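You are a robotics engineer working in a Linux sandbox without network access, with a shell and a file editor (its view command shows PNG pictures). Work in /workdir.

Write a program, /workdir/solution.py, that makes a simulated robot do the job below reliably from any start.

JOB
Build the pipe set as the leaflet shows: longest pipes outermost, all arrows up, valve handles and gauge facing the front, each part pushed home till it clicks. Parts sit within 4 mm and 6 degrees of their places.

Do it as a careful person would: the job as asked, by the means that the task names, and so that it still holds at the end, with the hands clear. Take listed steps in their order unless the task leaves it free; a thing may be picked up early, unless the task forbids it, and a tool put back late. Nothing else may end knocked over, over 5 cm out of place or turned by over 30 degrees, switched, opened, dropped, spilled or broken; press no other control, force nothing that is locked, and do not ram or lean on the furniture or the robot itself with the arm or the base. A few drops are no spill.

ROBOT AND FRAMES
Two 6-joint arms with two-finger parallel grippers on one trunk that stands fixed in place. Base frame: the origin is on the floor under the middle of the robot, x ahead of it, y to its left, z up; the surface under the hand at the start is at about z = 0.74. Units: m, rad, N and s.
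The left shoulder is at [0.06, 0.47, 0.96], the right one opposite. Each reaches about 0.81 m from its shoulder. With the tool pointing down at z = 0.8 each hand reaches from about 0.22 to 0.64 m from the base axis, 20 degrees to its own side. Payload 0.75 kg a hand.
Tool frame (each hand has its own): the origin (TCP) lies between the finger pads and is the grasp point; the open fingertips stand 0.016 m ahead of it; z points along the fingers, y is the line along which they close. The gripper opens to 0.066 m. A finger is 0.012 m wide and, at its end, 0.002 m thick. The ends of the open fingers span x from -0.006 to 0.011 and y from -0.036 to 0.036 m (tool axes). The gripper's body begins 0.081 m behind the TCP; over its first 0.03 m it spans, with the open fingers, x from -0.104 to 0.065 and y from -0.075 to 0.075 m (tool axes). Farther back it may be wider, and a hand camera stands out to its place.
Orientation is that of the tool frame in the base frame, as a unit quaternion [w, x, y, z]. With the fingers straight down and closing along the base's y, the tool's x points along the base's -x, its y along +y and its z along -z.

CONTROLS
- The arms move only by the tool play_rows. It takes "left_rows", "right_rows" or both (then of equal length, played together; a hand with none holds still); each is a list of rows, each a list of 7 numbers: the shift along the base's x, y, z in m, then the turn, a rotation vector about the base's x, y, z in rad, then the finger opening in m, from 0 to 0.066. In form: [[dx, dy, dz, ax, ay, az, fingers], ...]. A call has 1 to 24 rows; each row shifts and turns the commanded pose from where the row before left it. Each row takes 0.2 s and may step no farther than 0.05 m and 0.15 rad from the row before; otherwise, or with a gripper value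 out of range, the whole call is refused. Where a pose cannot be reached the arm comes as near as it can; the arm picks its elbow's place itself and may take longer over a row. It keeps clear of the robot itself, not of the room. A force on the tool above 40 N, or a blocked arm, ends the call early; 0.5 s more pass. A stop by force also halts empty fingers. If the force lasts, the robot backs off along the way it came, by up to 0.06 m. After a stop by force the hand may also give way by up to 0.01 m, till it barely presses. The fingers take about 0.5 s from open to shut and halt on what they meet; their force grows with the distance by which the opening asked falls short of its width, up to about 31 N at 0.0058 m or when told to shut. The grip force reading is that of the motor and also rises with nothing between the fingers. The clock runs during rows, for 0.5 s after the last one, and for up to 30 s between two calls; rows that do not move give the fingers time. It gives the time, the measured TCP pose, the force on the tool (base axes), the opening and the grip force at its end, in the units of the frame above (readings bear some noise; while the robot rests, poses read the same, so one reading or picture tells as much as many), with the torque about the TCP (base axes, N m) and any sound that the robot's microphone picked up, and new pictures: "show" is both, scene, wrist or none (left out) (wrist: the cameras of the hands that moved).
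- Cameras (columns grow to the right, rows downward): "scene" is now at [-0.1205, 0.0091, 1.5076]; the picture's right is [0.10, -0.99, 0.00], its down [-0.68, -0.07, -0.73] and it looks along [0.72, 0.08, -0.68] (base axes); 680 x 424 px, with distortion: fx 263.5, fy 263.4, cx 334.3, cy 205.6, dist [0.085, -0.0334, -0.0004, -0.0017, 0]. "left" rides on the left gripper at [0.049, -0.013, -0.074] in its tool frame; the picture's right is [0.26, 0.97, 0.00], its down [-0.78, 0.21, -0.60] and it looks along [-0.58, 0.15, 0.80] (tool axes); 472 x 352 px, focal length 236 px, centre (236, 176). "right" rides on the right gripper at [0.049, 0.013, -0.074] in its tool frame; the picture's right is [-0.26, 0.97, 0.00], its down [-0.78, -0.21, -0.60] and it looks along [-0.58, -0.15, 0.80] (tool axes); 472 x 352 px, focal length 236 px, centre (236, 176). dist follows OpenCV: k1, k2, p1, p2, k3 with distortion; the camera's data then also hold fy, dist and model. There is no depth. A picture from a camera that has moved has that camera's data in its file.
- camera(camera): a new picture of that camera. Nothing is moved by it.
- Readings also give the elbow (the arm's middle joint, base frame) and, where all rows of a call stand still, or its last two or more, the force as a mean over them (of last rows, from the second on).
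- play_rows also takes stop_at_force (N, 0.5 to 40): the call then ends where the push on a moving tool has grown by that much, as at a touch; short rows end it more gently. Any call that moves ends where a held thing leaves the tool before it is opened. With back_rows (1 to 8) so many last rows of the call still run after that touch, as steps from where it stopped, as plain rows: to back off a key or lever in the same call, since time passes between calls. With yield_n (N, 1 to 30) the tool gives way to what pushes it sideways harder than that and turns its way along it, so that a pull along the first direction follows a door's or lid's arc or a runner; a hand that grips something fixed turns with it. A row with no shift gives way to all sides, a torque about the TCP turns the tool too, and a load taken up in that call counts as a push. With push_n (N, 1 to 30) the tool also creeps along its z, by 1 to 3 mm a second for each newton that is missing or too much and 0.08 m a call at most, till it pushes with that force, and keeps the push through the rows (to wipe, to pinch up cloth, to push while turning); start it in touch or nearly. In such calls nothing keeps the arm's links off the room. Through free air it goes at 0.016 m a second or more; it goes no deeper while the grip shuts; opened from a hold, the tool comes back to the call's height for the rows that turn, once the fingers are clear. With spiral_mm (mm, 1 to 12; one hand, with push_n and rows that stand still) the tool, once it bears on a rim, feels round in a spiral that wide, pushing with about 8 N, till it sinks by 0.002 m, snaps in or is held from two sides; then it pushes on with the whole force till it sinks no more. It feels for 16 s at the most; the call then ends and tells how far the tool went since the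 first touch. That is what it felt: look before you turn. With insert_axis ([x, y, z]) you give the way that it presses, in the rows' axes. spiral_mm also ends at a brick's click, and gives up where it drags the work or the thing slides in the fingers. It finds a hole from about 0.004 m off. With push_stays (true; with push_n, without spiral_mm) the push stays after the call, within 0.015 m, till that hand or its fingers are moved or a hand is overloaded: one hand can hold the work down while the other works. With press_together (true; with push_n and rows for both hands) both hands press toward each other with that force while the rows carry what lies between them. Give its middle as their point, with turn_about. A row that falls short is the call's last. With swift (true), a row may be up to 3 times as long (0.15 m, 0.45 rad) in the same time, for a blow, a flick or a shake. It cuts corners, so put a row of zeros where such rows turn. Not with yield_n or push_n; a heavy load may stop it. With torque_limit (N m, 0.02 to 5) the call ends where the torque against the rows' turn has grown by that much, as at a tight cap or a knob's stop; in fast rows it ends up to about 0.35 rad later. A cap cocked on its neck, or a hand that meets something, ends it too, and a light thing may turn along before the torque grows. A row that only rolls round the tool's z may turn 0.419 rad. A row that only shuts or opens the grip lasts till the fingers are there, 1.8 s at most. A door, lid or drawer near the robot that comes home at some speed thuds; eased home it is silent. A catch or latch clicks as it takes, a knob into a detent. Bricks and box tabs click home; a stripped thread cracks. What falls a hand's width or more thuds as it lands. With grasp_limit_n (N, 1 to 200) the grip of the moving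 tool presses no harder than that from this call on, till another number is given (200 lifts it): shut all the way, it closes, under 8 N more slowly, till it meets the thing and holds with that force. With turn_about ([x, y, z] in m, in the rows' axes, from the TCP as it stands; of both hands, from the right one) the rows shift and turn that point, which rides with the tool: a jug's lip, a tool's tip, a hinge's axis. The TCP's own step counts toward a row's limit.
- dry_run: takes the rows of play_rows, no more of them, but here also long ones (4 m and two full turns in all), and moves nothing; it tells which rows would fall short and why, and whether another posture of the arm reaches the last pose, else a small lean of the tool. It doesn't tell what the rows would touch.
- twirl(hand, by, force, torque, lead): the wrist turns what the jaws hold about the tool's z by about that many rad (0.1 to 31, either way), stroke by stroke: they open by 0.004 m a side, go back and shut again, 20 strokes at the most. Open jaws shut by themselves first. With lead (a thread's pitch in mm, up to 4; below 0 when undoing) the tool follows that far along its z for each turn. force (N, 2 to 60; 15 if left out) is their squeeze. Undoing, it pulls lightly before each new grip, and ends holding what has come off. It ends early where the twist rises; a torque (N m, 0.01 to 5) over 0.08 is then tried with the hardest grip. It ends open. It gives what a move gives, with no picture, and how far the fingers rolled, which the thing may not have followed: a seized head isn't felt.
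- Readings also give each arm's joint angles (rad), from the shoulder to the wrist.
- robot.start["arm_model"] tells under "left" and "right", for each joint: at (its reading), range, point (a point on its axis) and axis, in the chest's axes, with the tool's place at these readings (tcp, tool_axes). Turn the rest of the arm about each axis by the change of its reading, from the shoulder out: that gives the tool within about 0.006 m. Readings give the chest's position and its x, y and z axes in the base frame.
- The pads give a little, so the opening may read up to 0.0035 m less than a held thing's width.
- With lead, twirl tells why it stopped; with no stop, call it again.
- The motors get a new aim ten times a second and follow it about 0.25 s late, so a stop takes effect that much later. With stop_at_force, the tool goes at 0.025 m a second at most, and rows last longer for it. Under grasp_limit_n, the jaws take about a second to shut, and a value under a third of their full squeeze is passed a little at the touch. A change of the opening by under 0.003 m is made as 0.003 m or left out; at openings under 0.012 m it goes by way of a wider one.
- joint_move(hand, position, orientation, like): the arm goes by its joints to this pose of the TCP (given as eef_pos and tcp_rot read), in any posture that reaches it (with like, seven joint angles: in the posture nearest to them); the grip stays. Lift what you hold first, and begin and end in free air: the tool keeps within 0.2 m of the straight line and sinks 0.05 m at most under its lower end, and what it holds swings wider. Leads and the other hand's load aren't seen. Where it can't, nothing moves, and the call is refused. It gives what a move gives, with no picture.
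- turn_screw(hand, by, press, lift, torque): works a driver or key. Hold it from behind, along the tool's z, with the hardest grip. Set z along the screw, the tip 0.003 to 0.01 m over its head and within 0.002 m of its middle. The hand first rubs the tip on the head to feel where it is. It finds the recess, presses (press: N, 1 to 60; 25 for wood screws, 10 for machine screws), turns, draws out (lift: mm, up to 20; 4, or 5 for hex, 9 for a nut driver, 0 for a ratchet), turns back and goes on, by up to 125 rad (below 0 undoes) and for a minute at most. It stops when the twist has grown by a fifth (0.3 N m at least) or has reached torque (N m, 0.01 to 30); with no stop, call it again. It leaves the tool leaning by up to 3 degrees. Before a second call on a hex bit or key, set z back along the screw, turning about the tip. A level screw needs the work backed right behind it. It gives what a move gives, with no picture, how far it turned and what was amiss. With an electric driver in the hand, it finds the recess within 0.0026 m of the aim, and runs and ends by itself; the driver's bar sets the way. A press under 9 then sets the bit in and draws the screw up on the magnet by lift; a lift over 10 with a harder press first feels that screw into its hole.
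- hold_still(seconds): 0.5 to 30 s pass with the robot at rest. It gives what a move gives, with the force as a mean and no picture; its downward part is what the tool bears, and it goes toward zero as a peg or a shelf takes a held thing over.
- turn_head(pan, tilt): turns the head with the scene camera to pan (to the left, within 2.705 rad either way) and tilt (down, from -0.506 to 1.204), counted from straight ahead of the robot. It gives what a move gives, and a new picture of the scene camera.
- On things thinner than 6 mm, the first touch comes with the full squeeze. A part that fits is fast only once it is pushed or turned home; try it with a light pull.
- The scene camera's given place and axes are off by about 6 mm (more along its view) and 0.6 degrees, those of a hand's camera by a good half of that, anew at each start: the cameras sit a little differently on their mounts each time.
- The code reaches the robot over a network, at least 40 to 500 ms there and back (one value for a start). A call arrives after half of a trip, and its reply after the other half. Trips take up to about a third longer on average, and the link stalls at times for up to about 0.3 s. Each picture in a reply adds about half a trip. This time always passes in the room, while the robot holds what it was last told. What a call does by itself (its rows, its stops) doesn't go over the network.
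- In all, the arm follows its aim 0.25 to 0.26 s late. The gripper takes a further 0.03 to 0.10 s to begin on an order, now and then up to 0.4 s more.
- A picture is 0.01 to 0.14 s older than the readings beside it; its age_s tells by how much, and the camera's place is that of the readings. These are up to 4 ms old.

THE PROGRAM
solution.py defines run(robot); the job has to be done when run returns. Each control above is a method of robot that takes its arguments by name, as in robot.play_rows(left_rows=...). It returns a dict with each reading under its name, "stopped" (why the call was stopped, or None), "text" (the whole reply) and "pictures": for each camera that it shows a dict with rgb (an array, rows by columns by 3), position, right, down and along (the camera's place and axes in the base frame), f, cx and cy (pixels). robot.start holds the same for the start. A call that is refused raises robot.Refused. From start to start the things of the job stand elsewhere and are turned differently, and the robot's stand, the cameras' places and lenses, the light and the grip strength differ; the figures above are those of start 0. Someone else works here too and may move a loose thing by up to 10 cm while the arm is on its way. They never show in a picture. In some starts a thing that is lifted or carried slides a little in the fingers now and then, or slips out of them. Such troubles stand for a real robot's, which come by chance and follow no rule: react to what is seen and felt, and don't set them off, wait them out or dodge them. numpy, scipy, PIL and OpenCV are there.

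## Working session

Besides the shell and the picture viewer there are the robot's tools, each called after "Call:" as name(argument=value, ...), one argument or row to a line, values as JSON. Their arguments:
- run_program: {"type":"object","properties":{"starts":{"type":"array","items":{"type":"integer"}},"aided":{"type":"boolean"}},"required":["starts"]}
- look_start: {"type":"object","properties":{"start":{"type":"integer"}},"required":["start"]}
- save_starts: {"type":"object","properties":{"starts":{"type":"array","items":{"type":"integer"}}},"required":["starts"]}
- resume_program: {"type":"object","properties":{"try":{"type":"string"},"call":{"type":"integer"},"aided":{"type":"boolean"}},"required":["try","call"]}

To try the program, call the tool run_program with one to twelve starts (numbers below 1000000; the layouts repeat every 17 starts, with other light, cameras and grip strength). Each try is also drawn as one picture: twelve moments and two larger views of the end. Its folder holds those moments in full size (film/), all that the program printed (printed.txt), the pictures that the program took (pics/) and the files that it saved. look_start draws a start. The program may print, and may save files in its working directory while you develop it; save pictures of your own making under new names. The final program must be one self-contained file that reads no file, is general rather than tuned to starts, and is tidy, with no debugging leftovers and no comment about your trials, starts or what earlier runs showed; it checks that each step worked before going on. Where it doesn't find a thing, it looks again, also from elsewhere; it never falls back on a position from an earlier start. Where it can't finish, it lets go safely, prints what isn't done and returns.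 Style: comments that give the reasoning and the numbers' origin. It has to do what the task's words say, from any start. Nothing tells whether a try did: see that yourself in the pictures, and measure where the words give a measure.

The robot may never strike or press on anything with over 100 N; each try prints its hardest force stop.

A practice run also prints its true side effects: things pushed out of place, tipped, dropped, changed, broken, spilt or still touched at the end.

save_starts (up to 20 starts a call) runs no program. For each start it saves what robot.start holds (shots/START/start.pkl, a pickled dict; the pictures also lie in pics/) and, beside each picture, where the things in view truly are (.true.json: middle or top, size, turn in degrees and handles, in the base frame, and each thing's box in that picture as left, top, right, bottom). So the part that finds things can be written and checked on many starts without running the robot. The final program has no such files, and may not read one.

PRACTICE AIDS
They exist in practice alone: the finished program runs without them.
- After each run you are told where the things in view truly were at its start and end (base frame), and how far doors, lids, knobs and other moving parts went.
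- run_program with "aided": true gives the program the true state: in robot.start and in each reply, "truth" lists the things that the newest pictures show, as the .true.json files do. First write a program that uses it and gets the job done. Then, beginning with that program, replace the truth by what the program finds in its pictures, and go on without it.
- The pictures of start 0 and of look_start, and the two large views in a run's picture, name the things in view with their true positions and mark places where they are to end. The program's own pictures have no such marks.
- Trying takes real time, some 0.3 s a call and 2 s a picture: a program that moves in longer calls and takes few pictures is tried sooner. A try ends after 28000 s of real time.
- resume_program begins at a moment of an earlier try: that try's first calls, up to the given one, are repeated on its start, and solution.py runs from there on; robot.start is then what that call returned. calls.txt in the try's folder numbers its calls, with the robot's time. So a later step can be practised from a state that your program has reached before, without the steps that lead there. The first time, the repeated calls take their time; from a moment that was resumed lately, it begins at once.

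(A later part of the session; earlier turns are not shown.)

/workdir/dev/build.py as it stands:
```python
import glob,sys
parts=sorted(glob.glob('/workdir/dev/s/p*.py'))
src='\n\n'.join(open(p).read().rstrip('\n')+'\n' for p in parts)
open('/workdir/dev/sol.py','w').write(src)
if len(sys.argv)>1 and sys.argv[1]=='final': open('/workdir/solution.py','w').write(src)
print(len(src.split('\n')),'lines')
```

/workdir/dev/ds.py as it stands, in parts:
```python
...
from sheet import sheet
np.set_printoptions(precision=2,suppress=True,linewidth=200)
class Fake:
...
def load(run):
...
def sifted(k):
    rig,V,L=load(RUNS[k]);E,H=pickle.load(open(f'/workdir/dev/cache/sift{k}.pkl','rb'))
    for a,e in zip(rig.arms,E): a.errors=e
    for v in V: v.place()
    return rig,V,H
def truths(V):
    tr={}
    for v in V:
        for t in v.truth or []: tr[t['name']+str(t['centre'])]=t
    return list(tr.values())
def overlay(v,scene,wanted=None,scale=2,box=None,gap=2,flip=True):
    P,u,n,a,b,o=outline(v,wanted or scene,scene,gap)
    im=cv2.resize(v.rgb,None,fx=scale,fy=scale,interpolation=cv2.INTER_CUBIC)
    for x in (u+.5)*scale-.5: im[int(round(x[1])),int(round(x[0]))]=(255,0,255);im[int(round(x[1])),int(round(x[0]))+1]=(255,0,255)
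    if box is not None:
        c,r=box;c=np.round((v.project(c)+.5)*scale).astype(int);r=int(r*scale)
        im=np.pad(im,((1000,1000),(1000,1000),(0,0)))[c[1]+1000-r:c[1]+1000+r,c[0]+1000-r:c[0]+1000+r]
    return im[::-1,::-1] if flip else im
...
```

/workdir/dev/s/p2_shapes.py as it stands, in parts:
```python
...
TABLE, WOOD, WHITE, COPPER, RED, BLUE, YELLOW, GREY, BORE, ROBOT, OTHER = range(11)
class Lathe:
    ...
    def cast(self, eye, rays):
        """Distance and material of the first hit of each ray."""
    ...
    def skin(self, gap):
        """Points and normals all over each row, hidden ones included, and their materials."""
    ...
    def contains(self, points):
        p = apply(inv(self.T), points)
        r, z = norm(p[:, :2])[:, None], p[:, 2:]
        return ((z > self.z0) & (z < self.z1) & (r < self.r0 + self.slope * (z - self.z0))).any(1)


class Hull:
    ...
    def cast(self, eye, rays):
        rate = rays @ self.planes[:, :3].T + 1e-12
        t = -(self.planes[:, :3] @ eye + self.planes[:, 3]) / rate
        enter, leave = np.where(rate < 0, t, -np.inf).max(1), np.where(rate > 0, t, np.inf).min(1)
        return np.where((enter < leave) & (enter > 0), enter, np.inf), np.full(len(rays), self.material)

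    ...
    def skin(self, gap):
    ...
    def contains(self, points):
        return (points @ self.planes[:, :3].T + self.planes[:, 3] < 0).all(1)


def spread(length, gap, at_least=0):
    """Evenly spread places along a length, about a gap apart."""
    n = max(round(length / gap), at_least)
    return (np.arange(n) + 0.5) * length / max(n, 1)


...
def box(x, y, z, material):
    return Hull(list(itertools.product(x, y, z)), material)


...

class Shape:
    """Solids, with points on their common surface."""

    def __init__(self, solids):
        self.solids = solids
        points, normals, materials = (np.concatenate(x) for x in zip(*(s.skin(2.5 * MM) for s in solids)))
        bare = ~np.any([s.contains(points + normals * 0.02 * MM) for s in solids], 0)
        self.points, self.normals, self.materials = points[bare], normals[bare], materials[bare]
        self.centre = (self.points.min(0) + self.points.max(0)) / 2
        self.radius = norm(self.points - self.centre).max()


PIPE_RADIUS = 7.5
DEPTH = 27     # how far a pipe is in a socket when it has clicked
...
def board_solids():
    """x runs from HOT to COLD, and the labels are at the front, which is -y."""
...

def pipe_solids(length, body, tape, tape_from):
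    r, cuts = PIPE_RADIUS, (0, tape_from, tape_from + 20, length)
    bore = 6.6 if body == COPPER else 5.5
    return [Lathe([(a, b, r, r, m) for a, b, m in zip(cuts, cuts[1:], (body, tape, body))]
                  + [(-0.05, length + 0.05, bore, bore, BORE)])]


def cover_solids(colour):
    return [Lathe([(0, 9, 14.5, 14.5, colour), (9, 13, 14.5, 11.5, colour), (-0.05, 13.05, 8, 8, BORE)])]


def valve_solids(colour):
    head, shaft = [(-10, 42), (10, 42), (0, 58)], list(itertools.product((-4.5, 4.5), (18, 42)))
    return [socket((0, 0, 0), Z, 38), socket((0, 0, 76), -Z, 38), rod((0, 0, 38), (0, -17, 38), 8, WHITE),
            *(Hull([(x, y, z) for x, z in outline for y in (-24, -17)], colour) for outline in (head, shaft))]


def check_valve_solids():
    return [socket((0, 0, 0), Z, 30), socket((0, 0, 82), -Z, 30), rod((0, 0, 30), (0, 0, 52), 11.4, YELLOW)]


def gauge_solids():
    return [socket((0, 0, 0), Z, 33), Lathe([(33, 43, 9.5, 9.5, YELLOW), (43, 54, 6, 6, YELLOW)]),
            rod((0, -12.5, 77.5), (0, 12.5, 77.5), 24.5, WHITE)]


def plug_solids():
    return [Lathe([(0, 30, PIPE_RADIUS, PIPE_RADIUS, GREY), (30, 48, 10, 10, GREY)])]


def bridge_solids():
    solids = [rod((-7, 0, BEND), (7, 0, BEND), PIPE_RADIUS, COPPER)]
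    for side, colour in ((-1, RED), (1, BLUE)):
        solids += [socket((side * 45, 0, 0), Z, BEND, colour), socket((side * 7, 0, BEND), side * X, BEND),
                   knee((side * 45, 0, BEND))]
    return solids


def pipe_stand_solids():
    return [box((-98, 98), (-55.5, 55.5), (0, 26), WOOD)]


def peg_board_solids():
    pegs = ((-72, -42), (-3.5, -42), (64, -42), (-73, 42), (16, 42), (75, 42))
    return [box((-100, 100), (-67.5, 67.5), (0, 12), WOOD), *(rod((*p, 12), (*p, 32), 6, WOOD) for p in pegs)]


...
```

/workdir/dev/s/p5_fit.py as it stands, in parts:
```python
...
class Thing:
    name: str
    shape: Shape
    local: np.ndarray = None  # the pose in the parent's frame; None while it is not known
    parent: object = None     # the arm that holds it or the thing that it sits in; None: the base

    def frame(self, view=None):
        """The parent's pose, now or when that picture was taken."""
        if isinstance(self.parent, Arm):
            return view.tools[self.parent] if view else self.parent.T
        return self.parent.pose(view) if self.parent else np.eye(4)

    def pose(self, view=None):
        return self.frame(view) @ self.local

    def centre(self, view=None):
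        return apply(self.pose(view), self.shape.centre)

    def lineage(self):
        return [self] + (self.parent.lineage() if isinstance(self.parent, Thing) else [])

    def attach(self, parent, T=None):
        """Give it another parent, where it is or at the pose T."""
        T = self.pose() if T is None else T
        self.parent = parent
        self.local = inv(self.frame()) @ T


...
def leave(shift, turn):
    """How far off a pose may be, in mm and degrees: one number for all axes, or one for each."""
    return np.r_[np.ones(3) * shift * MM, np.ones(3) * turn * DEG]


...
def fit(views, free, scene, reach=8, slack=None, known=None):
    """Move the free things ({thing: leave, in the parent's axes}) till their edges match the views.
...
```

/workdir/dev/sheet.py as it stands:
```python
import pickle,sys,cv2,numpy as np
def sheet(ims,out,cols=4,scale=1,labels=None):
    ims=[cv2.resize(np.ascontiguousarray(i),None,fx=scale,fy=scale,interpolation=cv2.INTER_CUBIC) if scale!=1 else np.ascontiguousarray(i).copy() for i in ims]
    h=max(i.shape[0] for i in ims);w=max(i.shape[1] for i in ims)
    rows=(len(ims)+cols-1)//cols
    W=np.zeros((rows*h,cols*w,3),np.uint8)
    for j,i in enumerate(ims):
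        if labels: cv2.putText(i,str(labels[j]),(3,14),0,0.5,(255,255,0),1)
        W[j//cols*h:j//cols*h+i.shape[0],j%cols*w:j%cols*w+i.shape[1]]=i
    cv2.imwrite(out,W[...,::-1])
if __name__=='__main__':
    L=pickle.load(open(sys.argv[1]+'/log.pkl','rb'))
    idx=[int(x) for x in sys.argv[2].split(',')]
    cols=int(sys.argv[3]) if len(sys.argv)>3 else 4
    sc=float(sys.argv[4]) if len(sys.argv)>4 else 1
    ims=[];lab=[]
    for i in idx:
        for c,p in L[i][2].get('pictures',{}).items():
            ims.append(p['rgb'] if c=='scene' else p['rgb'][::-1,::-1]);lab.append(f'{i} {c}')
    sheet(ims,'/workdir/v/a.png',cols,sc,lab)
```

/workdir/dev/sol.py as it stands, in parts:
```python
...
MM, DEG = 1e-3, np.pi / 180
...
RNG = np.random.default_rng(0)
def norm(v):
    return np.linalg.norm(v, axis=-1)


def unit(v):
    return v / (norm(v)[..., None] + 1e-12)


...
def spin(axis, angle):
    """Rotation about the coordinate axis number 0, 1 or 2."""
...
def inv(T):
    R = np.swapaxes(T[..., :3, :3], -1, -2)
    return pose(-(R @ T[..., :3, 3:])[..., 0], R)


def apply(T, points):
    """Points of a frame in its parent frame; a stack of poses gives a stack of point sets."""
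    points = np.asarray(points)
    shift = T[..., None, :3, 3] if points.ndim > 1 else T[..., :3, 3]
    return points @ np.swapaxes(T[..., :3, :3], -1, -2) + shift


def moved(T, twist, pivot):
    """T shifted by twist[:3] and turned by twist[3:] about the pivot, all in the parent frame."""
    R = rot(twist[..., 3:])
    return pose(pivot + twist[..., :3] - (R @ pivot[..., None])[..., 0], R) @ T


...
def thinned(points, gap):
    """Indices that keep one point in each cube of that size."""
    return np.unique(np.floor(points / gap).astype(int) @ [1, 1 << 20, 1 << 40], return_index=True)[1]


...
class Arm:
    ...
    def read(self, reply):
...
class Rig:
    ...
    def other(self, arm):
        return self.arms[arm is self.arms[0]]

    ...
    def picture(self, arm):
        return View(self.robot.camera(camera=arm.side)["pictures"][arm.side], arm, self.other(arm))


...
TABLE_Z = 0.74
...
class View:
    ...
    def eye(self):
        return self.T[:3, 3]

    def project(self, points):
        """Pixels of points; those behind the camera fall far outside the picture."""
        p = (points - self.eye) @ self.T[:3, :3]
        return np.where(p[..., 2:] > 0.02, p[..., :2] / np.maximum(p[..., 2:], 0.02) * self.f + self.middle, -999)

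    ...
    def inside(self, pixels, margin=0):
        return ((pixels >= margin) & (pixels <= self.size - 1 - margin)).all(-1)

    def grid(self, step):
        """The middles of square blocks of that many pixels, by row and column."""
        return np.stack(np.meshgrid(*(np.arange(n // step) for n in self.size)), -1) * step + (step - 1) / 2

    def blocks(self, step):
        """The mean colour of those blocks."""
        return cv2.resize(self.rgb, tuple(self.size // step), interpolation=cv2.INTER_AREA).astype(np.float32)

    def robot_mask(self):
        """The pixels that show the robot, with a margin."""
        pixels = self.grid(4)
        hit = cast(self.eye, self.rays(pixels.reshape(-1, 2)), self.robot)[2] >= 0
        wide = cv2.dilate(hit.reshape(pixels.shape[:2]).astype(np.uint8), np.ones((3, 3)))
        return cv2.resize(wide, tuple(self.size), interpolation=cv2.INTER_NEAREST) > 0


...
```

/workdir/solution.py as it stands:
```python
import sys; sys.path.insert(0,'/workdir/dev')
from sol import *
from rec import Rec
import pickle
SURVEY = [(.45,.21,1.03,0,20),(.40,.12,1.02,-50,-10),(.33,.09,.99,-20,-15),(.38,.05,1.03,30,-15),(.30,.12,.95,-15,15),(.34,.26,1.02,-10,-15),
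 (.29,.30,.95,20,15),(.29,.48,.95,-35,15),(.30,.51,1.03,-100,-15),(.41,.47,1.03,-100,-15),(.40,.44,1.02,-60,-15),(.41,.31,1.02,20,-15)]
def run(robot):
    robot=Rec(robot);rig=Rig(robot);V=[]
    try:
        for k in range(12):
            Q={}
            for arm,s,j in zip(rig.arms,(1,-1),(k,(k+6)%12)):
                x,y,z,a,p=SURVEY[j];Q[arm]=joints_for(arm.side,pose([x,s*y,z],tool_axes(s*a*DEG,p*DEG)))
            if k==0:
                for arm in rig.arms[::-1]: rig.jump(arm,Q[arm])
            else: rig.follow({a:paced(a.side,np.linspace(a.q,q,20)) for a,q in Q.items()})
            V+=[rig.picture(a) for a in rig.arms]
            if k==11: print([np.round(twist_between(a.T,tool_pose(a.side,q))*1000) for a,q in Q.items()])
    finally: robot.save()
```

View /workdir/v/a.png

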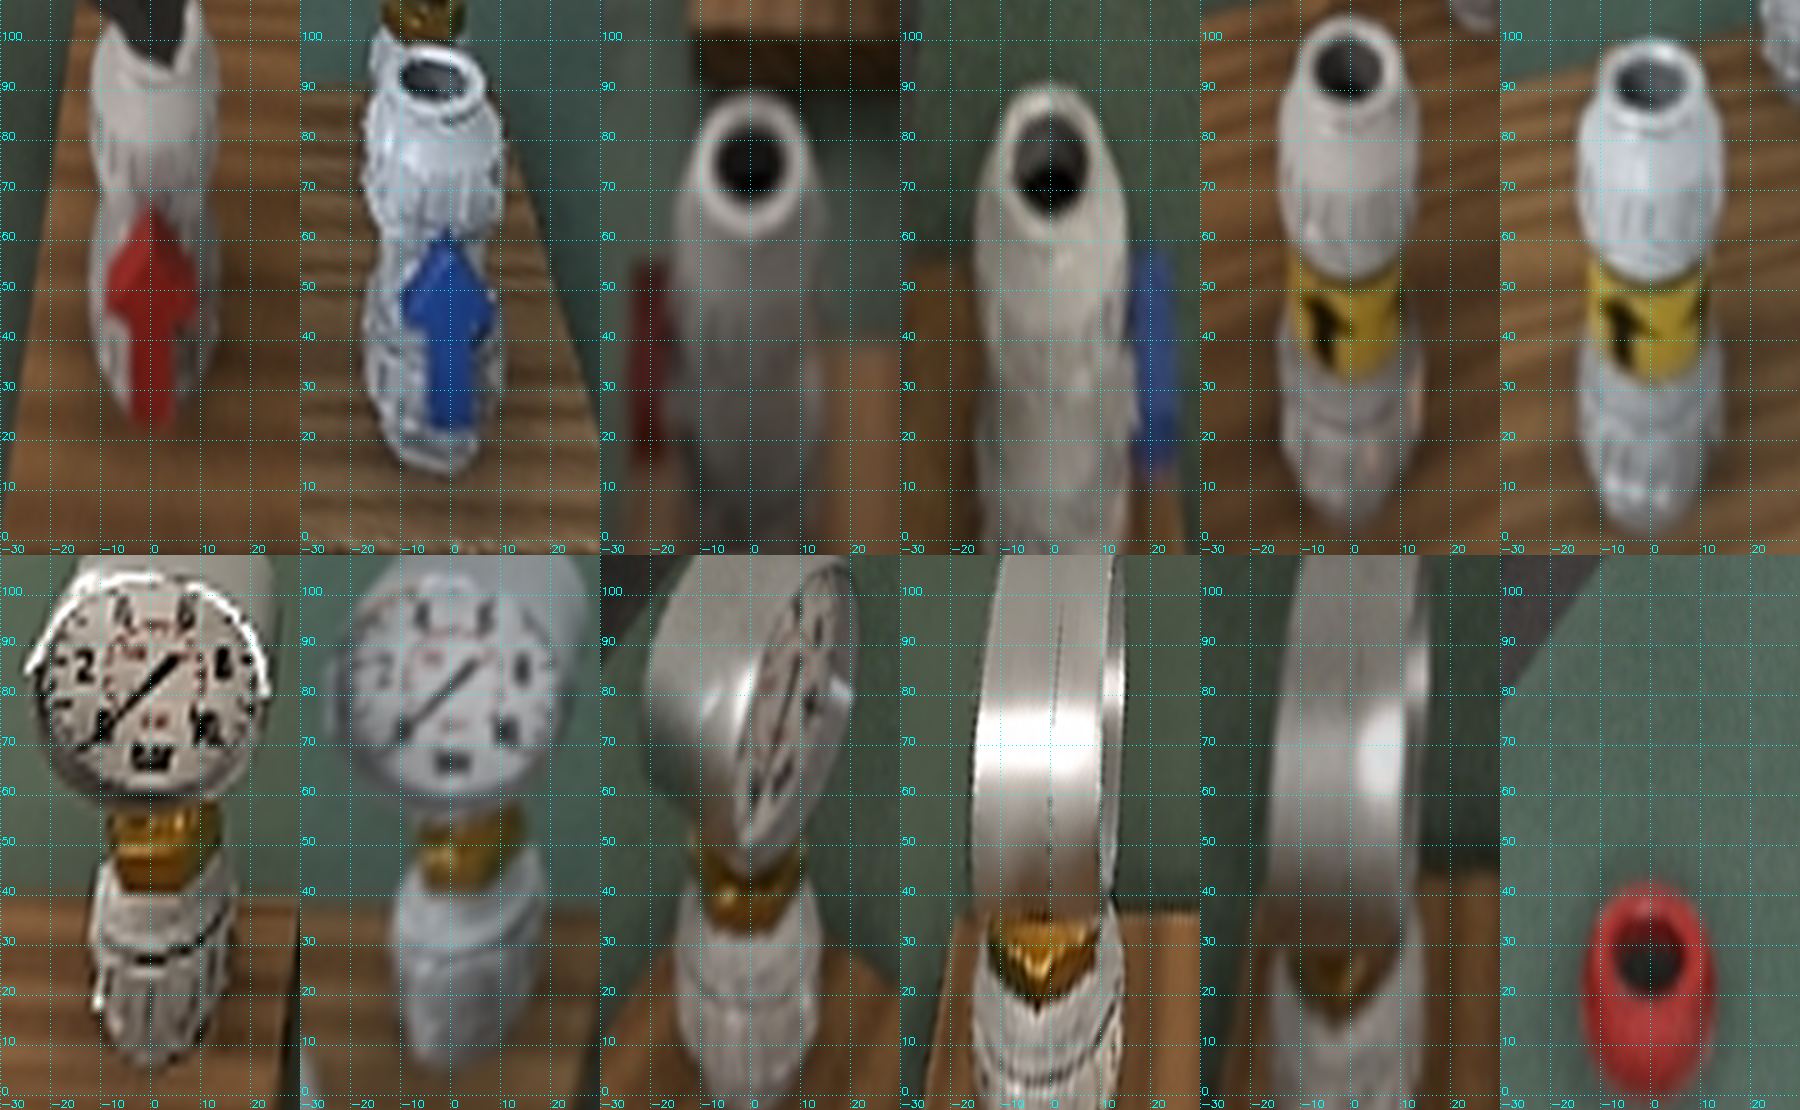

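```bash
cd /workdir; python3 - <<'E'
p='/workdir/dev/s/p2_shapes.py';s=open(p).read()
s=s.replace('''def pipe_solids(length, body, tape, tape_from):
    r, cuts = PIPE_RADIUS, (0, tape_from, tape_from + 20, length)
    bore = 6.6 if body == COPPER else 5.5''','''def pipe_solids(length, body, tape):
    r, cuts = PIPE_RADIUS, (0, length - 51, length - 30, length)
    bore = 6.8 if body == COPPER else 5.3''')
s=s.replace("[(-10, 42), (10, 42), (0, 58)], list(itertools.product((-4.5, 4.5), (18, 42)))","[(-9.5, 42), (9.5, 42), (0, 56)], list(itertools.product((-4.3, 4.3), (20, 42)))")
open(p,'w').write(s)
E
cat > dev/s/p6_find.py <<'E'
# ----------------------------------------------------------------------------------------------
# Finding things. A guess at a pose is rated by how much better the colours in the pictures are
# explained with the thing there than without it.
# ----------------------------------------------------------------------------------------------

# How often a material (row) looks like another (column): tapes and labels bear white signs, white
# turns grey in the shade, and a bore shows the material of its wall.
LOOKS_LIKE = np.eye(OTHER + 1, dtype=np.float32) + 0.02
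LOOKS_LIKE[[RED, BLUE, WHITE, GREY, COPPER], [WHITE, WHITE, GREY, WHITE, WOOD]] = 0.15
LOOKS_LIKE[[GREY, WHITE, YELLOW], ROBOT] = 0.15, 0.06, 0.1
LOOKS_LIKE[BORE, TABLE + 1:] = 0.5


class Evidence:
    """Pictures at half size, with the depth and the fitness of the known scene in each pixel."""

    def __init__(self, views, table, scene):
        self.views, self.table = views, table
        self.seen, self.fitness, self.depth, self.shown = [], [], [], []
        for view in views:
            likeness = view.arm.palette.likeness(view.blocks(2))
            fitness = np.log(likeness @ LOOKS_LIKE.T)
            rays = view.rays(view.grid(2))
            depth = (table.local[:3, 3] - view.eye) @ table.local[:3, 2] / np.minimum(rays @ table.local[:3, 2], -1e-3)
            depth[view.robot_mask()[::2, ::2]] = 0
            # Walls, the floor and the leaflet make wide fields that are not table; nothing there needs explaining.
            seen = likeness.argmax(-1).astype(np.uint8)
            strange = cv2.medianBlur((~np.isin(seen, (TABLE, WOOD)) & (depth > 0)).astype(np.uint8), 3)
            wide = int(0.03 * view.f / max(view.eye[2] - TABLE_Z - 0.1, 0.06)) | 1
            backdrop = cv2.morphologyEx(strange, cv2.MORPH_OPEN, np.ones((wide, wide))) > 0
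            fitness[..., OTHER] = fitness[..., TABLE:OTHER].max(-1)
            self.seen.append(seen)
            self.fitness.append(fitness.astype(np.float16))
            self.depth.append(depth.astype(np.float32))
            self.shown.append(np.where(backdrop, OTHER, TABLE).astype(np.uint8))
        for thing in scene:
            self.add(thing)

    def add(self, thing):
        for view, depth, shown in zip(self.views, self.depth, self.shown):
            T = thing.pose(view)
            corners = view.project(apply(T, thing.shape.points[::7])) / 2
            (left, top), (right, bottom) = np.clip([corners.min(0) - 3, corners.max(0) + 4], 0, 999).astype(int)
            window = np.s_[top:bottom, left:right]
            rays = view.rays(view.grid(2)[window])
            far, material, _ = cast(view.eye, rays.reshape(-1, 3), [(thing.shape.solids, T)])
            nearer = far.reshape(rays.shape[:2]) < np.minimum(depth[window], 5)
            depth[window][nearer], shown[window][nearer] = far[nearer.ravel()], material[nearer.ravel()]

    def look_up(self, k, points):
        """Row and column of points in picture k, and whether nothing known hides them there."""
        view = self.views[k]
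        pixels = view.project(points)
        column, row = np.moveaxis(np.clip((pixels + 0.5) // 2, 0, view.size // 2 - 1).astype(int), -1, 0)
        return (row, column), view.inside(pixels) & (norm(points - view.eye) < self.depth[k][row, column] + 2 * MM)

    def spots(self, colour, radius):
        """Places where the pictures agree on that colour and no known thing has it."""
        odd = [(seen == colour) & (depth > 0) & (shown != OTHER)
               & (cv2.dilate((shown == colour).astype(np.uint8), np.ones((5, 5))) == 0)
               for seen, depth, shown in zip(self.seen, self.depth, self.shown)]
        heights, points = TABLE_Z + np.arange(0, 0.13, 0.005), []
        for view, mask in zip(self.views, odd):
            pixels = view.grid(2)[cv2.medianBlur(mask.astype(np.uint8), 3) > 0]
            rays = view.rays(pixels[RNG.permutation(thinned(np.c_[pixels, 0 * pixels[:, 0]], radius / 3e-3))[:150]])
            points.append(view.eye + rays[:, None] * ((heights - view.eye[2]) / np.minimum(rays[:, 2:], -1e-3))[..., None])
        points = np.vstack(points)
        votes = -9.0 * ((abs(points[..., 0] - 0.42) > 0.35) | (abs(points[..., 1]) > 0.66))
        for k, mask in enumerate(odd):
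            at, visible = self.look_up(k, points)
            votes += visible * (mask[at] - 2 * (self.seen[k][at] == TABLE) - ((self.seen[k][at] == WOOD) & (colour != WOOD)))
        good = votes.max(1) >= 2
        points, votes, spots = points[good, votes.argmax(1)[good]], votes.max(1)[good], []
        while len(points) and len(spots) < 12:
            near = norm(points[:, None] - points) < radius
            group = near[(near @ votes).argmax()]
            spots.append(np.average(points[group], 0, votes[group]))
            rest = norm(points - spots[-1]) > 1.2 * radius
            points, votes = points[rest & ~group], votes[rest & ~group]
        return spots

    def rate(self, shape, poses, count=120):
        """The gain (mm^2 of the shape, in a typical view) for poses that lie near each other."""
        some = np.linspace(0, len(shape.points) - 1, count).astype(int)
        points, materials = apply(poses, shape.points[some]), shape.materials[some]
        normals = shape.normals[some] @ np.swapaxes(poses[:, :3, :3], 1, 2)
        middle = points.mean(0)
        worth = [self.look_up(k, middle)[1].mean() / norm(middle.mean(0) - v.eye) for k, v in enumerate(self.views)]
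        gain, views = 0, 1
        for k in np.argsort(worth)[::-1][:min(np.count_nonzero(worth), 8) or 1]:
            at, visible = self.look_up(k, points)
            facing = np.maximum((unit(self.views[k].eye - points) * normals).sum(-1), 0)
            better = self.fitness[k][(*at, materials)] - self.fitness[k][(*at, self.shown[k][at])]
            gain = gain + (facing * visible * better).sum(1)
            views = views + (facing * (self.depth[k][at] > 0) * self.views[k].inside(self.views[k].project(points))
                             ).sum(1) / (facing.sum(1) + 1e-9)
        return gain / views * len(shape.points) / count * 2.5 ** 2

    def climb(self, shape, T, freedom):
        """Improve a guess by random steps that get smaller."""
        for size in (1, 0.8, 0.6, 0.45, 0.3, 0.2):
            steps = RNG.normal(size=(40, 6)) * freedom * size
            poses = moved(T, np.vstack([np.zeros(6), steps]), apply(T, shape.centre))
            gains = self.rate(shape, poses)
            T = poses[gains.argmax()]
        return T

    def guesses(self, thing, spots):
        """For each spot of the thing's key colour, the best pose that puts that colour there."""
        shape, found = thing.shape, []
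        key = shape.points[shape.materials == thing.key].mean(0)
        turns = spin(2, spread(2 * np.pi, 15 * DEG))
        rolls = turns[::3] if thing.front else np.eye(3)[None]
        if thing.flat:
            families, freedom = [turns], leave([15, 15, 0], [0, 0, 6])
        else:
            lying = (turns[:, None] @ spin(0, np.pi / 2) @ rolls).reshape(-1, 3, 3)
            families, freedom = [np.vstack([rolls, rolls @ spin(0, np.pi)]), lying], leave(4, 7)
        for spot, R in itertools.product(spots, families):
            poses = pose(spot - R @ key, R)
            if thing.flat:
                poses[:, 2, 3] = 0
                poses = self.table.local @ poses
            gains = self.rate(shape, poses)
            found.append((gains.max(), poses[gains.argmax()]))
        found.sort(key=lambda guess: -guess[0])
        return [self.climb(shape, T, freedom) for _, T in found[:4]]


def find(views, table, scene, missing):
    """Look for the missing things, best guess first; each that is found explains its pixels."""
    evidence, found = Evidence(views, table, scene), {}
    for group in ([t for t in missing if t.flat], [t for t in missing if not t.flat]):
        sought = {t: (t.key, 0.08 if t.flat else 0.016) for t in group}
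        spots = {kind: evidence.spots(*kind) for kind in set(sought.values())}
        guesses = [(t, T) for t in group for T in evidence.guesses(t, spots[sought[t]])]
        while guesses:
            gains = [evidence.rate(t.shape, T[None], 600)[0] for t, T in guesses]
            thing, T = guesses[np.argmax(gains)]
            thing.attach(table, T)
            known = [*scene, *found, thing]
            if thing.flat:
                fit(views, {thing: leave([8, 8, 0], [0, 0, 3])}, known, 10)
            hits, count = fit(views, {thing: leave([4, 4, 0], [0, 0, 2]) if thing.flat else leave(4, 8)}, known, 6)[thing]
            found[thing] = (max(gains), evidence.rate(thing.shape, thing.pose()[None], 600)[0], hits / (count + 1))
            evidence.add(thing)
            guesses = [guess for guess in guesses if guess[0] is not thing]
    return found
E
python3 - <<'E'
p='/workdir/dev/s/p5_fit.py';s=open(p).read()
s=s.replace('''    local: np.ndarray = None ''','''    key: int = WOOD           # the colour by which it is looked for
    front: bool = False       # whether its turn about its own z matters
    flat: bool = False        # whether it always lies flat on the table
    local: np.ndarray = None ''')
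open(p,'w').write(s)
E
python3 dev/build.py; cd dev; cat > t8.py <<'E'
from ds import *
import time
def make():
    P=lambda *a:Shape(pipe_solids(*a))
    return [Thing('riser board',Shape(board_solids()),WOOD,True,True),Thing('stand',Shape(pipe_stand_solids()),WOOD,True,True),Thing('pegs',Shape(peg_board_solids()),WOOD,True,True),
    Thing('red taped copper pipe',P(94,COPPER,RED),RED),Thing('blue taped copper pipe',P(82,COPPER,BLUE),BLUE),Thing('long copper pipe',P(118,COPPER,RED),RED),Thing('long plastic pipe',P(118,WHITE,BLUE),BLUE),
    Thing('red taped plastic pipe',P(82,WHITE,RED),RED),Thing('blue taped plastic pipe',P(94,WHITE,BLUE),BLUE),
    *[Thing(n+' collet cover',Shape(cover_solids(c)),c) for n,c in (('red',RED),('blue',BLUE))*2],
    *[Thing(n+' service valve',Shape(valve_solids(c)),c,True) for n,c in (('red',RED),('blue',BLUE))],
    Thing('check valve',Shape(check_valve_solids()),YELLOW),Thing('push-on gauge',Shape(gauge_solids()),YELLOW,True),Thing('grey blanking plug',Shape(plug_solids()),GREY),Thing('test link',Shape(bridge_solids()),RED,True)]
if __name__=='__main__':
  for k in map(int,sys.argv[1:]):
    rig,V,H=sifted(k);S=make();table=Thing('table',None,local=pose([0,0,.74]));t=time.process_time()
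    F=find(V,table,[],S);tr=truths(V);print('start',k,round(time.process_time()-t),'s')
    b=[t for t in tr if 'board' in t['name']][0];A=pose([*b['centre'][:2],.74],spin(2,b['yaw']*DEG))@inv(S[0].pose())
    for s in S:
        if s not in F: print('  MISSING',s.name);continue
        T=A@s.pose();c=apply(T,s.shape.centre);cand=[t for t in tr if t['name']==s.name];e='';tilt=np.degrees(np.arccos(T[2,2]));bad=False
        if cand:
            t=min(cand,key=lambda t:norm(c-t['centre']));d=(c-t['centre'])*1000;e=f"{d.round(0)} tilt {tilt:.0f}/{t['tilt']}";bad=norm(d)>9 or abs(tilt-t['tilt'])>6
            if s.front or t['tilt']>30:
                y=np.degrees(np.arctan2(T[1,0],T[0,0]));e+=f" yaw {y:.0f}/{t['yaw']}"
        if bad or len(sys.argv)==2 or F[s][2]<.5: print(f'  {"BAD" if bad else "   "} {s.name:24s}',np.round(F[s],2),e)
    pickle.dump([s.pose() if s in F else None for s in S],open(f'cache/found{k}.pkl','wb'))
E
OMP_NUM_THREADS=1 python3 t8.py 0
```

```text
1091 lines
start 0 18 s
      riser board              [101566.79 105057.7       0.72] [0. 0. 1.] tilt 0/0 yaw -94/-94.0
      stand                    [57842.64 57984.44     0.73] 
      pegs                     [17684.35 15059.07     0.26] 
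  BAD red taped copper pipe    [620.02 464.06   0.27] [ 216. -253.  -19.] tilt 106/0
  BAD blue taped copper pipe   [1501.52 1517.27    0.35] [ 250. -205.  -13.] tilt 90/0
      long copper pipe         [2357.02 2357.38    0.66] [-1. -1.  4.] tilt 1/0
      long plastic pipe        [2401.06 2449.85    0.73] [-2.  0.  4.] tilt 1/0
  BAD red taped plastic pipe   [2219.99 2229.78    0.14] [ 166. -171.  -15.] tilt 69/0
  BAD blue taped plastic pipe  [1142.33 1243.82    0.13] [ 205. -364.   -8.] tilt 155/0
  BAD red collet cover         [287.49 259.53   0.52] [-57. -78.  11.] tilt 63/0
  BAD blue collet cover        [2020.45 2029.33    0.35] [ 69. 109.  12.] tilt 21/0
  BAD red collet cover         [1993.57 1999.37    0.37] [-59. -82.  12.] tilt 23/0
  BAD blue collet cover        [2173.19 2147.05    0.78] [-1. -1. -1.] tilt 178/0
      red service valve        [4999.92 5185.74    0.78] [-1.  1. -0.] tilt 1/0 yaw -82/-82.0
      blue service valve       [5517.68 5668.96    0.76] [-2.  0.  0.] tilt 0/0 yaw -82/-82.0
      check valve              [4999.67 5019.56    0.77] [-3.  1.  1.] tilt 91/90 yaw 72/76.0
      push-on gauge            [6989.63 7054.34    0.6 ] [-3. -1. -1.] tilt 4/0 yaw 104/-82.0
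      grey blanking plug       [1880.11 1982.47    0.51] [1. 0. 0.] tilt 86/85 yaw 150/173.0
      test link                [9754.09 9866.61    0.31] 
```

```bash
cd /workdir/dev; cat > t9.py <<'E'
from t8 import *
k=int(sys.argv[1]);rig,V,H=sifted(k);S=make()
for s,T in zip(S,pickle.load(open(f'cache/found{k}.pkl','rb'))): s.local=T
S=[s for s in S if s.local is not None]
ii=[int(x) for x in sys.argv[2].split(',')]
ims=[overlay(V[i],S,gap=1.2) for i in ii]
if len(sys.argv)>3:
    E=Evidence([V[i] for i in ii],Thing('table',None,local=pose([0,0,.74])),S)
    ims+=[cv2.resize((COL[m]*(d>0)[...,None]).astype(np.uint8),None,fx=4,fy=4,interpolation=0)[::-1,::-1] for m,d in zip(E.shown,E.depth)]
sheet(ims,'/workdir/v/a.png',2,.8)
E
python3 t9.py 0 14,19 1
```

```text
(no output)
```

View /workdir/v/a.png

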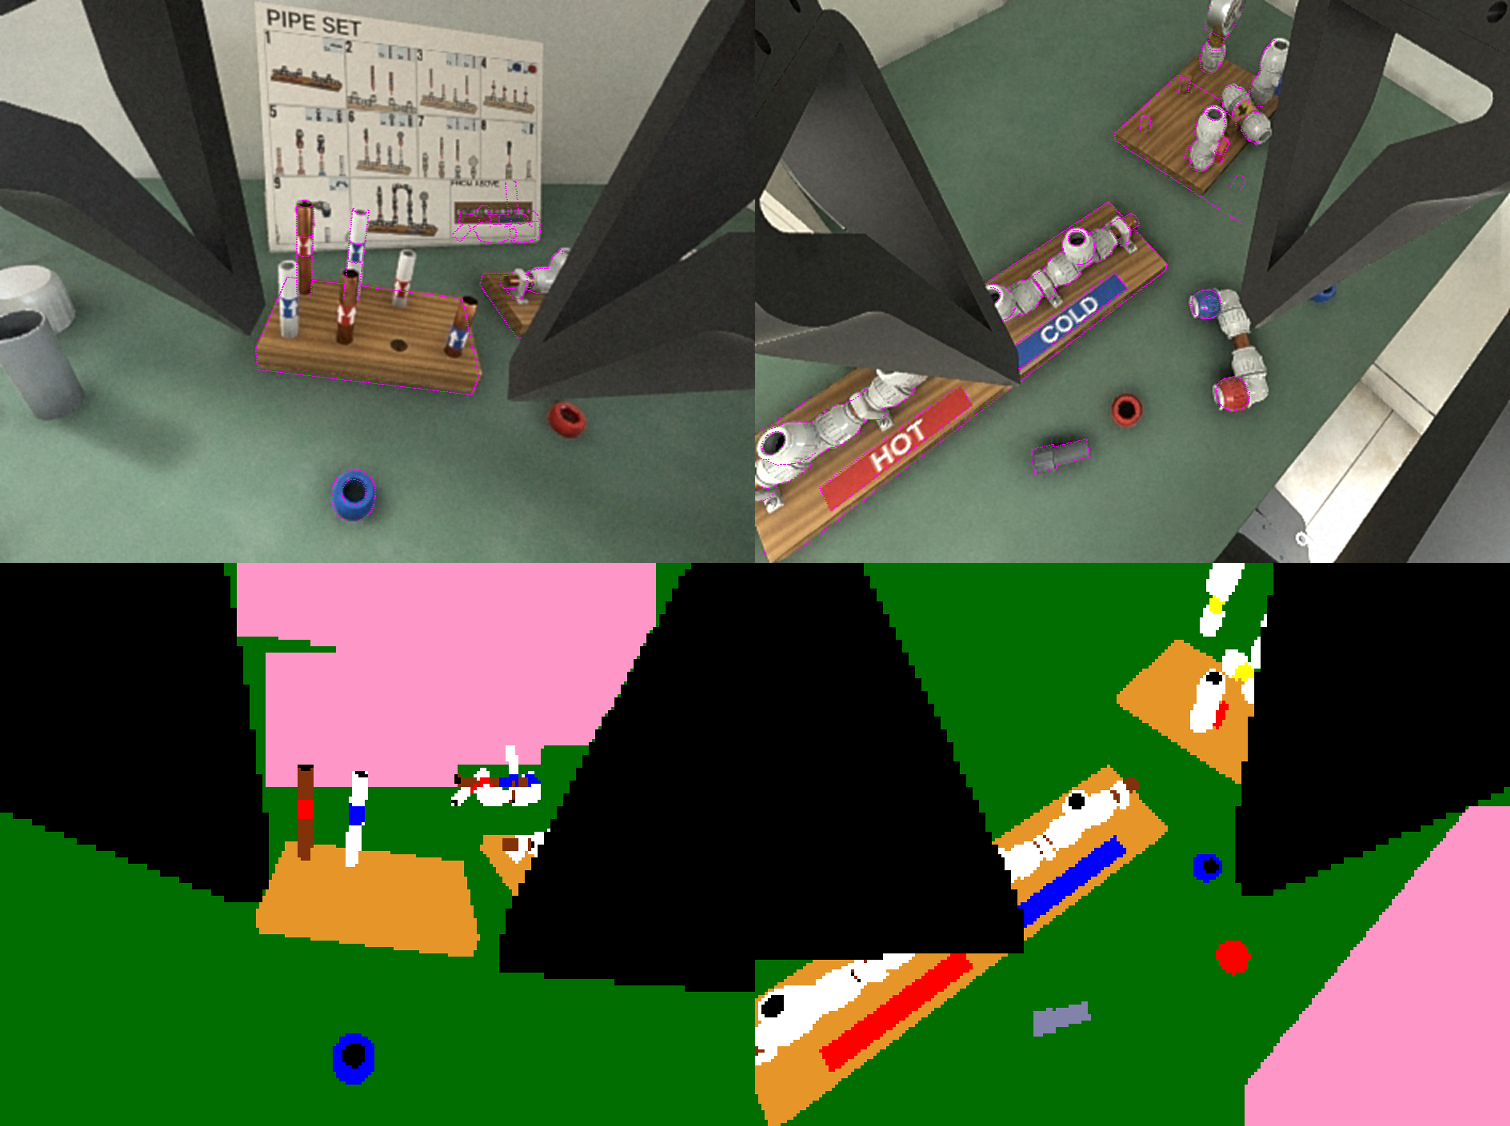

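```bash
cd /workdir; python3 - <<'E'
p='/workdir/dev/s/p6_find.py';s=open(p).read()
a=s.index("            strange = cv2.medianBlur");b=s.index("            fitness[..., OTHER]")
s=s[:a]+'''            wide = (int(0.04 * view.f / max(view.eye[2] - TABLE_Z - 0.1, 0.06)),) * 2
            strange, bare = (cv2.blur((m & (depth > 0)).astype(np.float32), wide)
                             for m in (~np.isin(seen, (TABLE, WOOD)), seen == TABLE))
            backdrop = cv2.dilate(((strange > 0.7) & (bare < 0.04)).astype(np.uint8), np.ones(wide)) > 0
'''+s[b:]
s=s.replace('''        while len(points) and len(spots) < 12:
            near = norm(points[:, None] - points) < radius
            group = near[(near @ votes).argmax()]
            spots.append(np.average(points[group], 0, votes[group]))
            rest = norm(points - spots[-1]) > 1.2 * radius
            points, votes = points[rest & ~group], votes[rest & ~group]
        return spots
''','''        near, free = norm(points[:, None] - points) < radius, np.ones(len(points), bool)
        while free.any() and len(spots) < 16:
            group = near[((near @ (votes * free)) * free).argmax()] & free
            spots.append(np.average(points[group], 0, votes[group]))
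            free &= ~group & (norm(points - spots[-1]) > 1.3 * radius)
        return spots
''')
a=s.index("    def rate(");
s=s[:a]+'''    def best_views(self, spot):
        """The nearest pictures that show the spot and what is around it."""
        around = spot + 0.02 * np.vstack([X, Y, -X, -Y, Z, 0.3 * Z])
        worth = np.array([self.look_up(k, around)[1].mean() / norm(spot - v.eye) for k, v in enumerate(self.views)])
        return np.argsort(-worth)[:np.clip(np.count_nonzero(worth), 1, 7)]

    def rate(self, shape, poses, pictures, count=100):
        """The gain for each pose, summed over the shape's surface in mm^2, in a typical picture."""
        some = np.linspace(0, len(shape.points) - 1, count).astype(int)
        points, materials = apply(poses, shape.points[some]), shape.materials[some]
        normals, gain = shape.normals[some] @ np.swapaxes(poses[:, :3, :3], 1, 2), 0
        for k in pictures:
            at, visible = self.look_up(k, points)
            facing = np.maximum((unit(self.views[k].eye - points) * normals).sum(-1), 0) * visible
            gain += (facing * (self.fitness[k][(*at, materials)] - self.fitness[k][(*at, self.shown[k][at])])).sum(1)
        return gain / (len(pictures) + 1) * len(shape.points) / count * SKIN_GAP ** 2

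    def climb(self, thing, T, pictures):
        """Improve a guess by random steps that get smaller."""
        freedom = leave([30, 30, 0], [0, 0, 15]) if thing.flat else leave(4, 7)
        for size in np.geomspace(1, 0.15, 12 if thing.flat else 6):
            steps = np.vstack([np.zeros(6), RNG.normal(size=(40, 6)) * freedom * size])
            poses = moved(T, steps, apply(T, thing.shape.centre))
            T = poses[self.rate(thing.shape, poses, pictures, 300 if thing.flat else 100).argmax()]
        return T

    def guesses(self, thing, spots):
        """The best poses that put the thing's key colour on one of the spots, with their pictures."""
        shape, found = thing.shape, []
        key = shape.points[shape.materials == thing.key].mean(0)
        turns = spin(2, spread(2 * np.pi, 15 * DEG))
        rolls = turns[::3] if thing.front else np.eye(3)[None]
        lying = (turns[:, None] @ spin(0, np.pi / 2) @ rolls).reshape(-1, 3, 3)
        for (spot, pictures), R in itertools.product(spots, (turns[:12], turns[12:]) if thing.flat else (rolls, lying)):
            poses = pose(spot - R @ key, R)
            if thing.flat:
                poses[:, 2, 3] = 0
                poses = self.table.local @ poses
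            gains = self.rate(shape, poses, pictures)
            found.append((gains.max(), poses[gains.argmax()], pictures))
        found.sort(key=lambda guess: -guess[0])
        return [(thing, self.climb(thing, T, pictures), pictures) for _, T, pictures in found[:6]]


def busyness(views, thing, T, scene):
    """How much the brightness changes along the thing's z where its signs should be, if at pose T."""
    points, changes = apply(T, thing.shape.signs), [np.zeros((0, 2))]
    for view in views:
        near = cast(view.eye, unit(points - view.eye), [(thing.shape.solids, T)] + view.robot
                    + [(t.shape.solids, t.pose(view)) for t in scene if t is not thing])[0]
        facing = (unit(view.eye - points) * (thing.shape.sign_normals @ T[:3, :3].T)).sum(1)
        good = (abs(near - norm(points - view.eye)) < MM) & (facing > 0.5) & view.inside(view.project(points), 3)
        if good.any():
            above, below = (cv2.remap(view.rgb.astype(np.float32), view.project(points[None, good] + step * T[:3, 2])
                                      .astype(np.float32), None, cv2.INTER_LINEAR)[0].sum(1) for step in (MM, -MM))
            changes.append(np.c_[abs(above - below) / (above + below + 30), (facing / near)[good] ** 4])
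    change, weight = np.vstack(changes).T
    return change @ weight / weight.sum() if len(weight) > 10 else None


def turn_right_way(views, thing, scene):
    """Some parts have the same outline both ways round; their arrows or their dial tell which it is."""
    if thing.shape.signs is not None:
        this, other = (busyness(views, thing, T, scene) for T in (thing.pose(), thing.pose() @ thing.shape.flip))
        # A dial that lies face down is not seen at all, and then the plain back has to tell.
        if (other or PLAIN) > (this or PLAIN):
            thing.local = thing.local @ thing.shape.flip
        return this, other


PLAIN = 0.03


def find(views, table, scene, missing):
    """Look for the missing things, best guess first; each that is found explains its pixels."""
    evidence, found = Evidence(views, table, scene), {}
    for flat in (True, True, False, False, False):
        sought = {t: (t.key, 0.09 if flat else 0.017) for t in missing if t.flat == flat and t not in found}
        spots = {kind: [(s, evidence.best_views(s)) for s in evidence.spots(*kind)] for kind in set(sought.values())}
        guesses = [guess for t, kind in sought.items() for guess in evidence.guesses(t, spots[kind])]
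        while guesses:
            gains = [evidence.rate(t.shape, T[None], pictures, 400)[0] / t.shape.area for t, T, pictures in guesses]
            best = np.argmax([g * t.shape.area for g, (t, _, _) in zip(gains, guesses)])
            thing, T, _ = guesses.pop(best)
            if gains[best] < 0.15:
                continue
            thing.attach(table, T)
            known = [*scene, *found, thing]
            for reach in (12, 5) if flat else (6,):
                hits, count = fit(views, {thing: leave([8, 8, 0], [0, 0, 3]) if flat else leave(4, 8)}, known, reach)[thing]
            if hits > 0.45 * count + 5:
                found[thing] = (gains[best], hits / (count + 1), *(turn_right_way(views, thing, known) or ()))
                evidence.add(thing)
                guesses = [guess for guess in guesses if guess[0] is not thing]
            else:
                thing.local = None
    return found
'''
open(p,'w').write(s)
p='/workdir/dev/s/p2_shapes.py';s=open(p).read()
a=s.index("class Shape:");b=s.index("PIPE_RADIUS =")
s=s[:a]+'''SKIN_GAP = 2.5


class Shape:
    """Solids, with points on their common surface.

    Where a half turn about the axis number flip leaves the outline as it is, signs names the spot
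    (a box, in mm) in which arrow heads or a dial tell the two ways apart.
    """

    def __init__(self, solids, flip=None, signs=None):
        self.solids, self.signs = solids, None
        points, normals, materials = (np.concatenate(x) for x in zip(*(s.skin(SKIN_GAP * MM) for s in solids)))
        bare = ~np.any([s.contains(points + normals * 0.02 * MM) for s in solids], 0)
        self.points, self.normals, self.materials = points[bare], normals[bare], materials[bare]
        self.centre = (self.points.min(0) + self.points.max(0)) / 2
        self.radius, self.area = norm(self.points - self.centre).max(), bare.sum() * SKIN_GAP ** 2
        if signs:
            marked = box(*signs, OTHER).contains(self.points)
            self.signs, self.sign_normals = self.points[marked], self.normals[marked]
            self.flip = moved(np.eye(4), np.r_[0, 0, 0, np.pi * np.eye(3)[flip]], self.centre * Z)


'''+s[b:]
open(p,'w').write(s)
p='/workdir/dev/t8.py';s=open(p).read()
s=s.replace("P=lambda *a:Shape(pipe_solids(*a))","P=lambda L,*a:Shape(pipe_solids(L,*a),0,((-9,9),(-9,9),(L-39.5,L-33)) if L<90 else None)")
s=s.replace("Shape(check_valve_solids())","Shape(check_valve_solids(),0,((-13,13),(-13,13),(42,49)))").replace("Shape(gauge_solids())","Shape(gauge_solids(),2,((-15,15),(-14,-12),(62,92)))")
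s=s.replace("np.round(F[s],2)","np.round([x or 0 for x in F[s]],3)")
open(p,'w').write(s)
E
python3 dev/build.py; cd dev; sed -i 's/np.set_printoptions(precision=2/np.set_printoptions(precision=3/' ds.py; OMP_NUM_THREADS=1 python3 t8.py 0
```

```text
1132 lines
start 0 13 s
      riser board              [0.531 0.719] [0. 0. 1.] tilt 0/0 yaw -94/-94.0
      stand                    [0.814 0.734] 
      pegs                     [0.652 0.466] 
  BAD red taped copper pipe    [0.402 0.65 ] [75. 26. 28.] tilt 0/0
      blue taped copper pipe   [0.259 0.748 0.08  0.047] [-0. -1.  4.] tilt 0/0
  BAD long copper pipe         [0.17  0.731] [-78. -28. -20.] tilt 0/0
      long plastic pipe        [0.173 0.772] [-1.  0.  4.] tilt 1/0
      red taped plastic pipe   [0.314 0.781 0.086 0.056] [-1. -0.  4.] tilt 0/0
      blue taped plastic pipe  [0.363 0.763] [-1. -0.  5.] tilt 1/0
      red collet cover         [0.905 0.811] [-1. -1.  1.] tilt 3/0
      blue collet cover        [0.75  0.793] [-1. -1.  1.] tilt 2/0
      red collet cover         [0.806 0.763] [-0.  1.  0.] tilt 3/0
      blue collet cover        [0.863 0.742] [-1.  2.  1.] tilt 0/0
      red service valve        [0.531 0.779] [-1.  1. -0.] tilt 0/0 yaw -82/-82.0
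      blue service valve       [0.536 0.793] [-2.  0.  0.] tilt 0/0 yaw -82/-82.0
      check valve              [0.567 0.765 0.055 0.1  ] [-3.  1.  1.] tilt 89/90 yaw 71/76.0
      push-on gauge            [0.459 0.62  0.089 0.   ] [-3. -1. -2.] tilt 3/0 yaw -75/-82.0
      grey blanking plug       [0.631 0.491] [1. 0. 0.] tilt 85/85 yaw 150/173.0
      test link                [0.694 0.688] 
```

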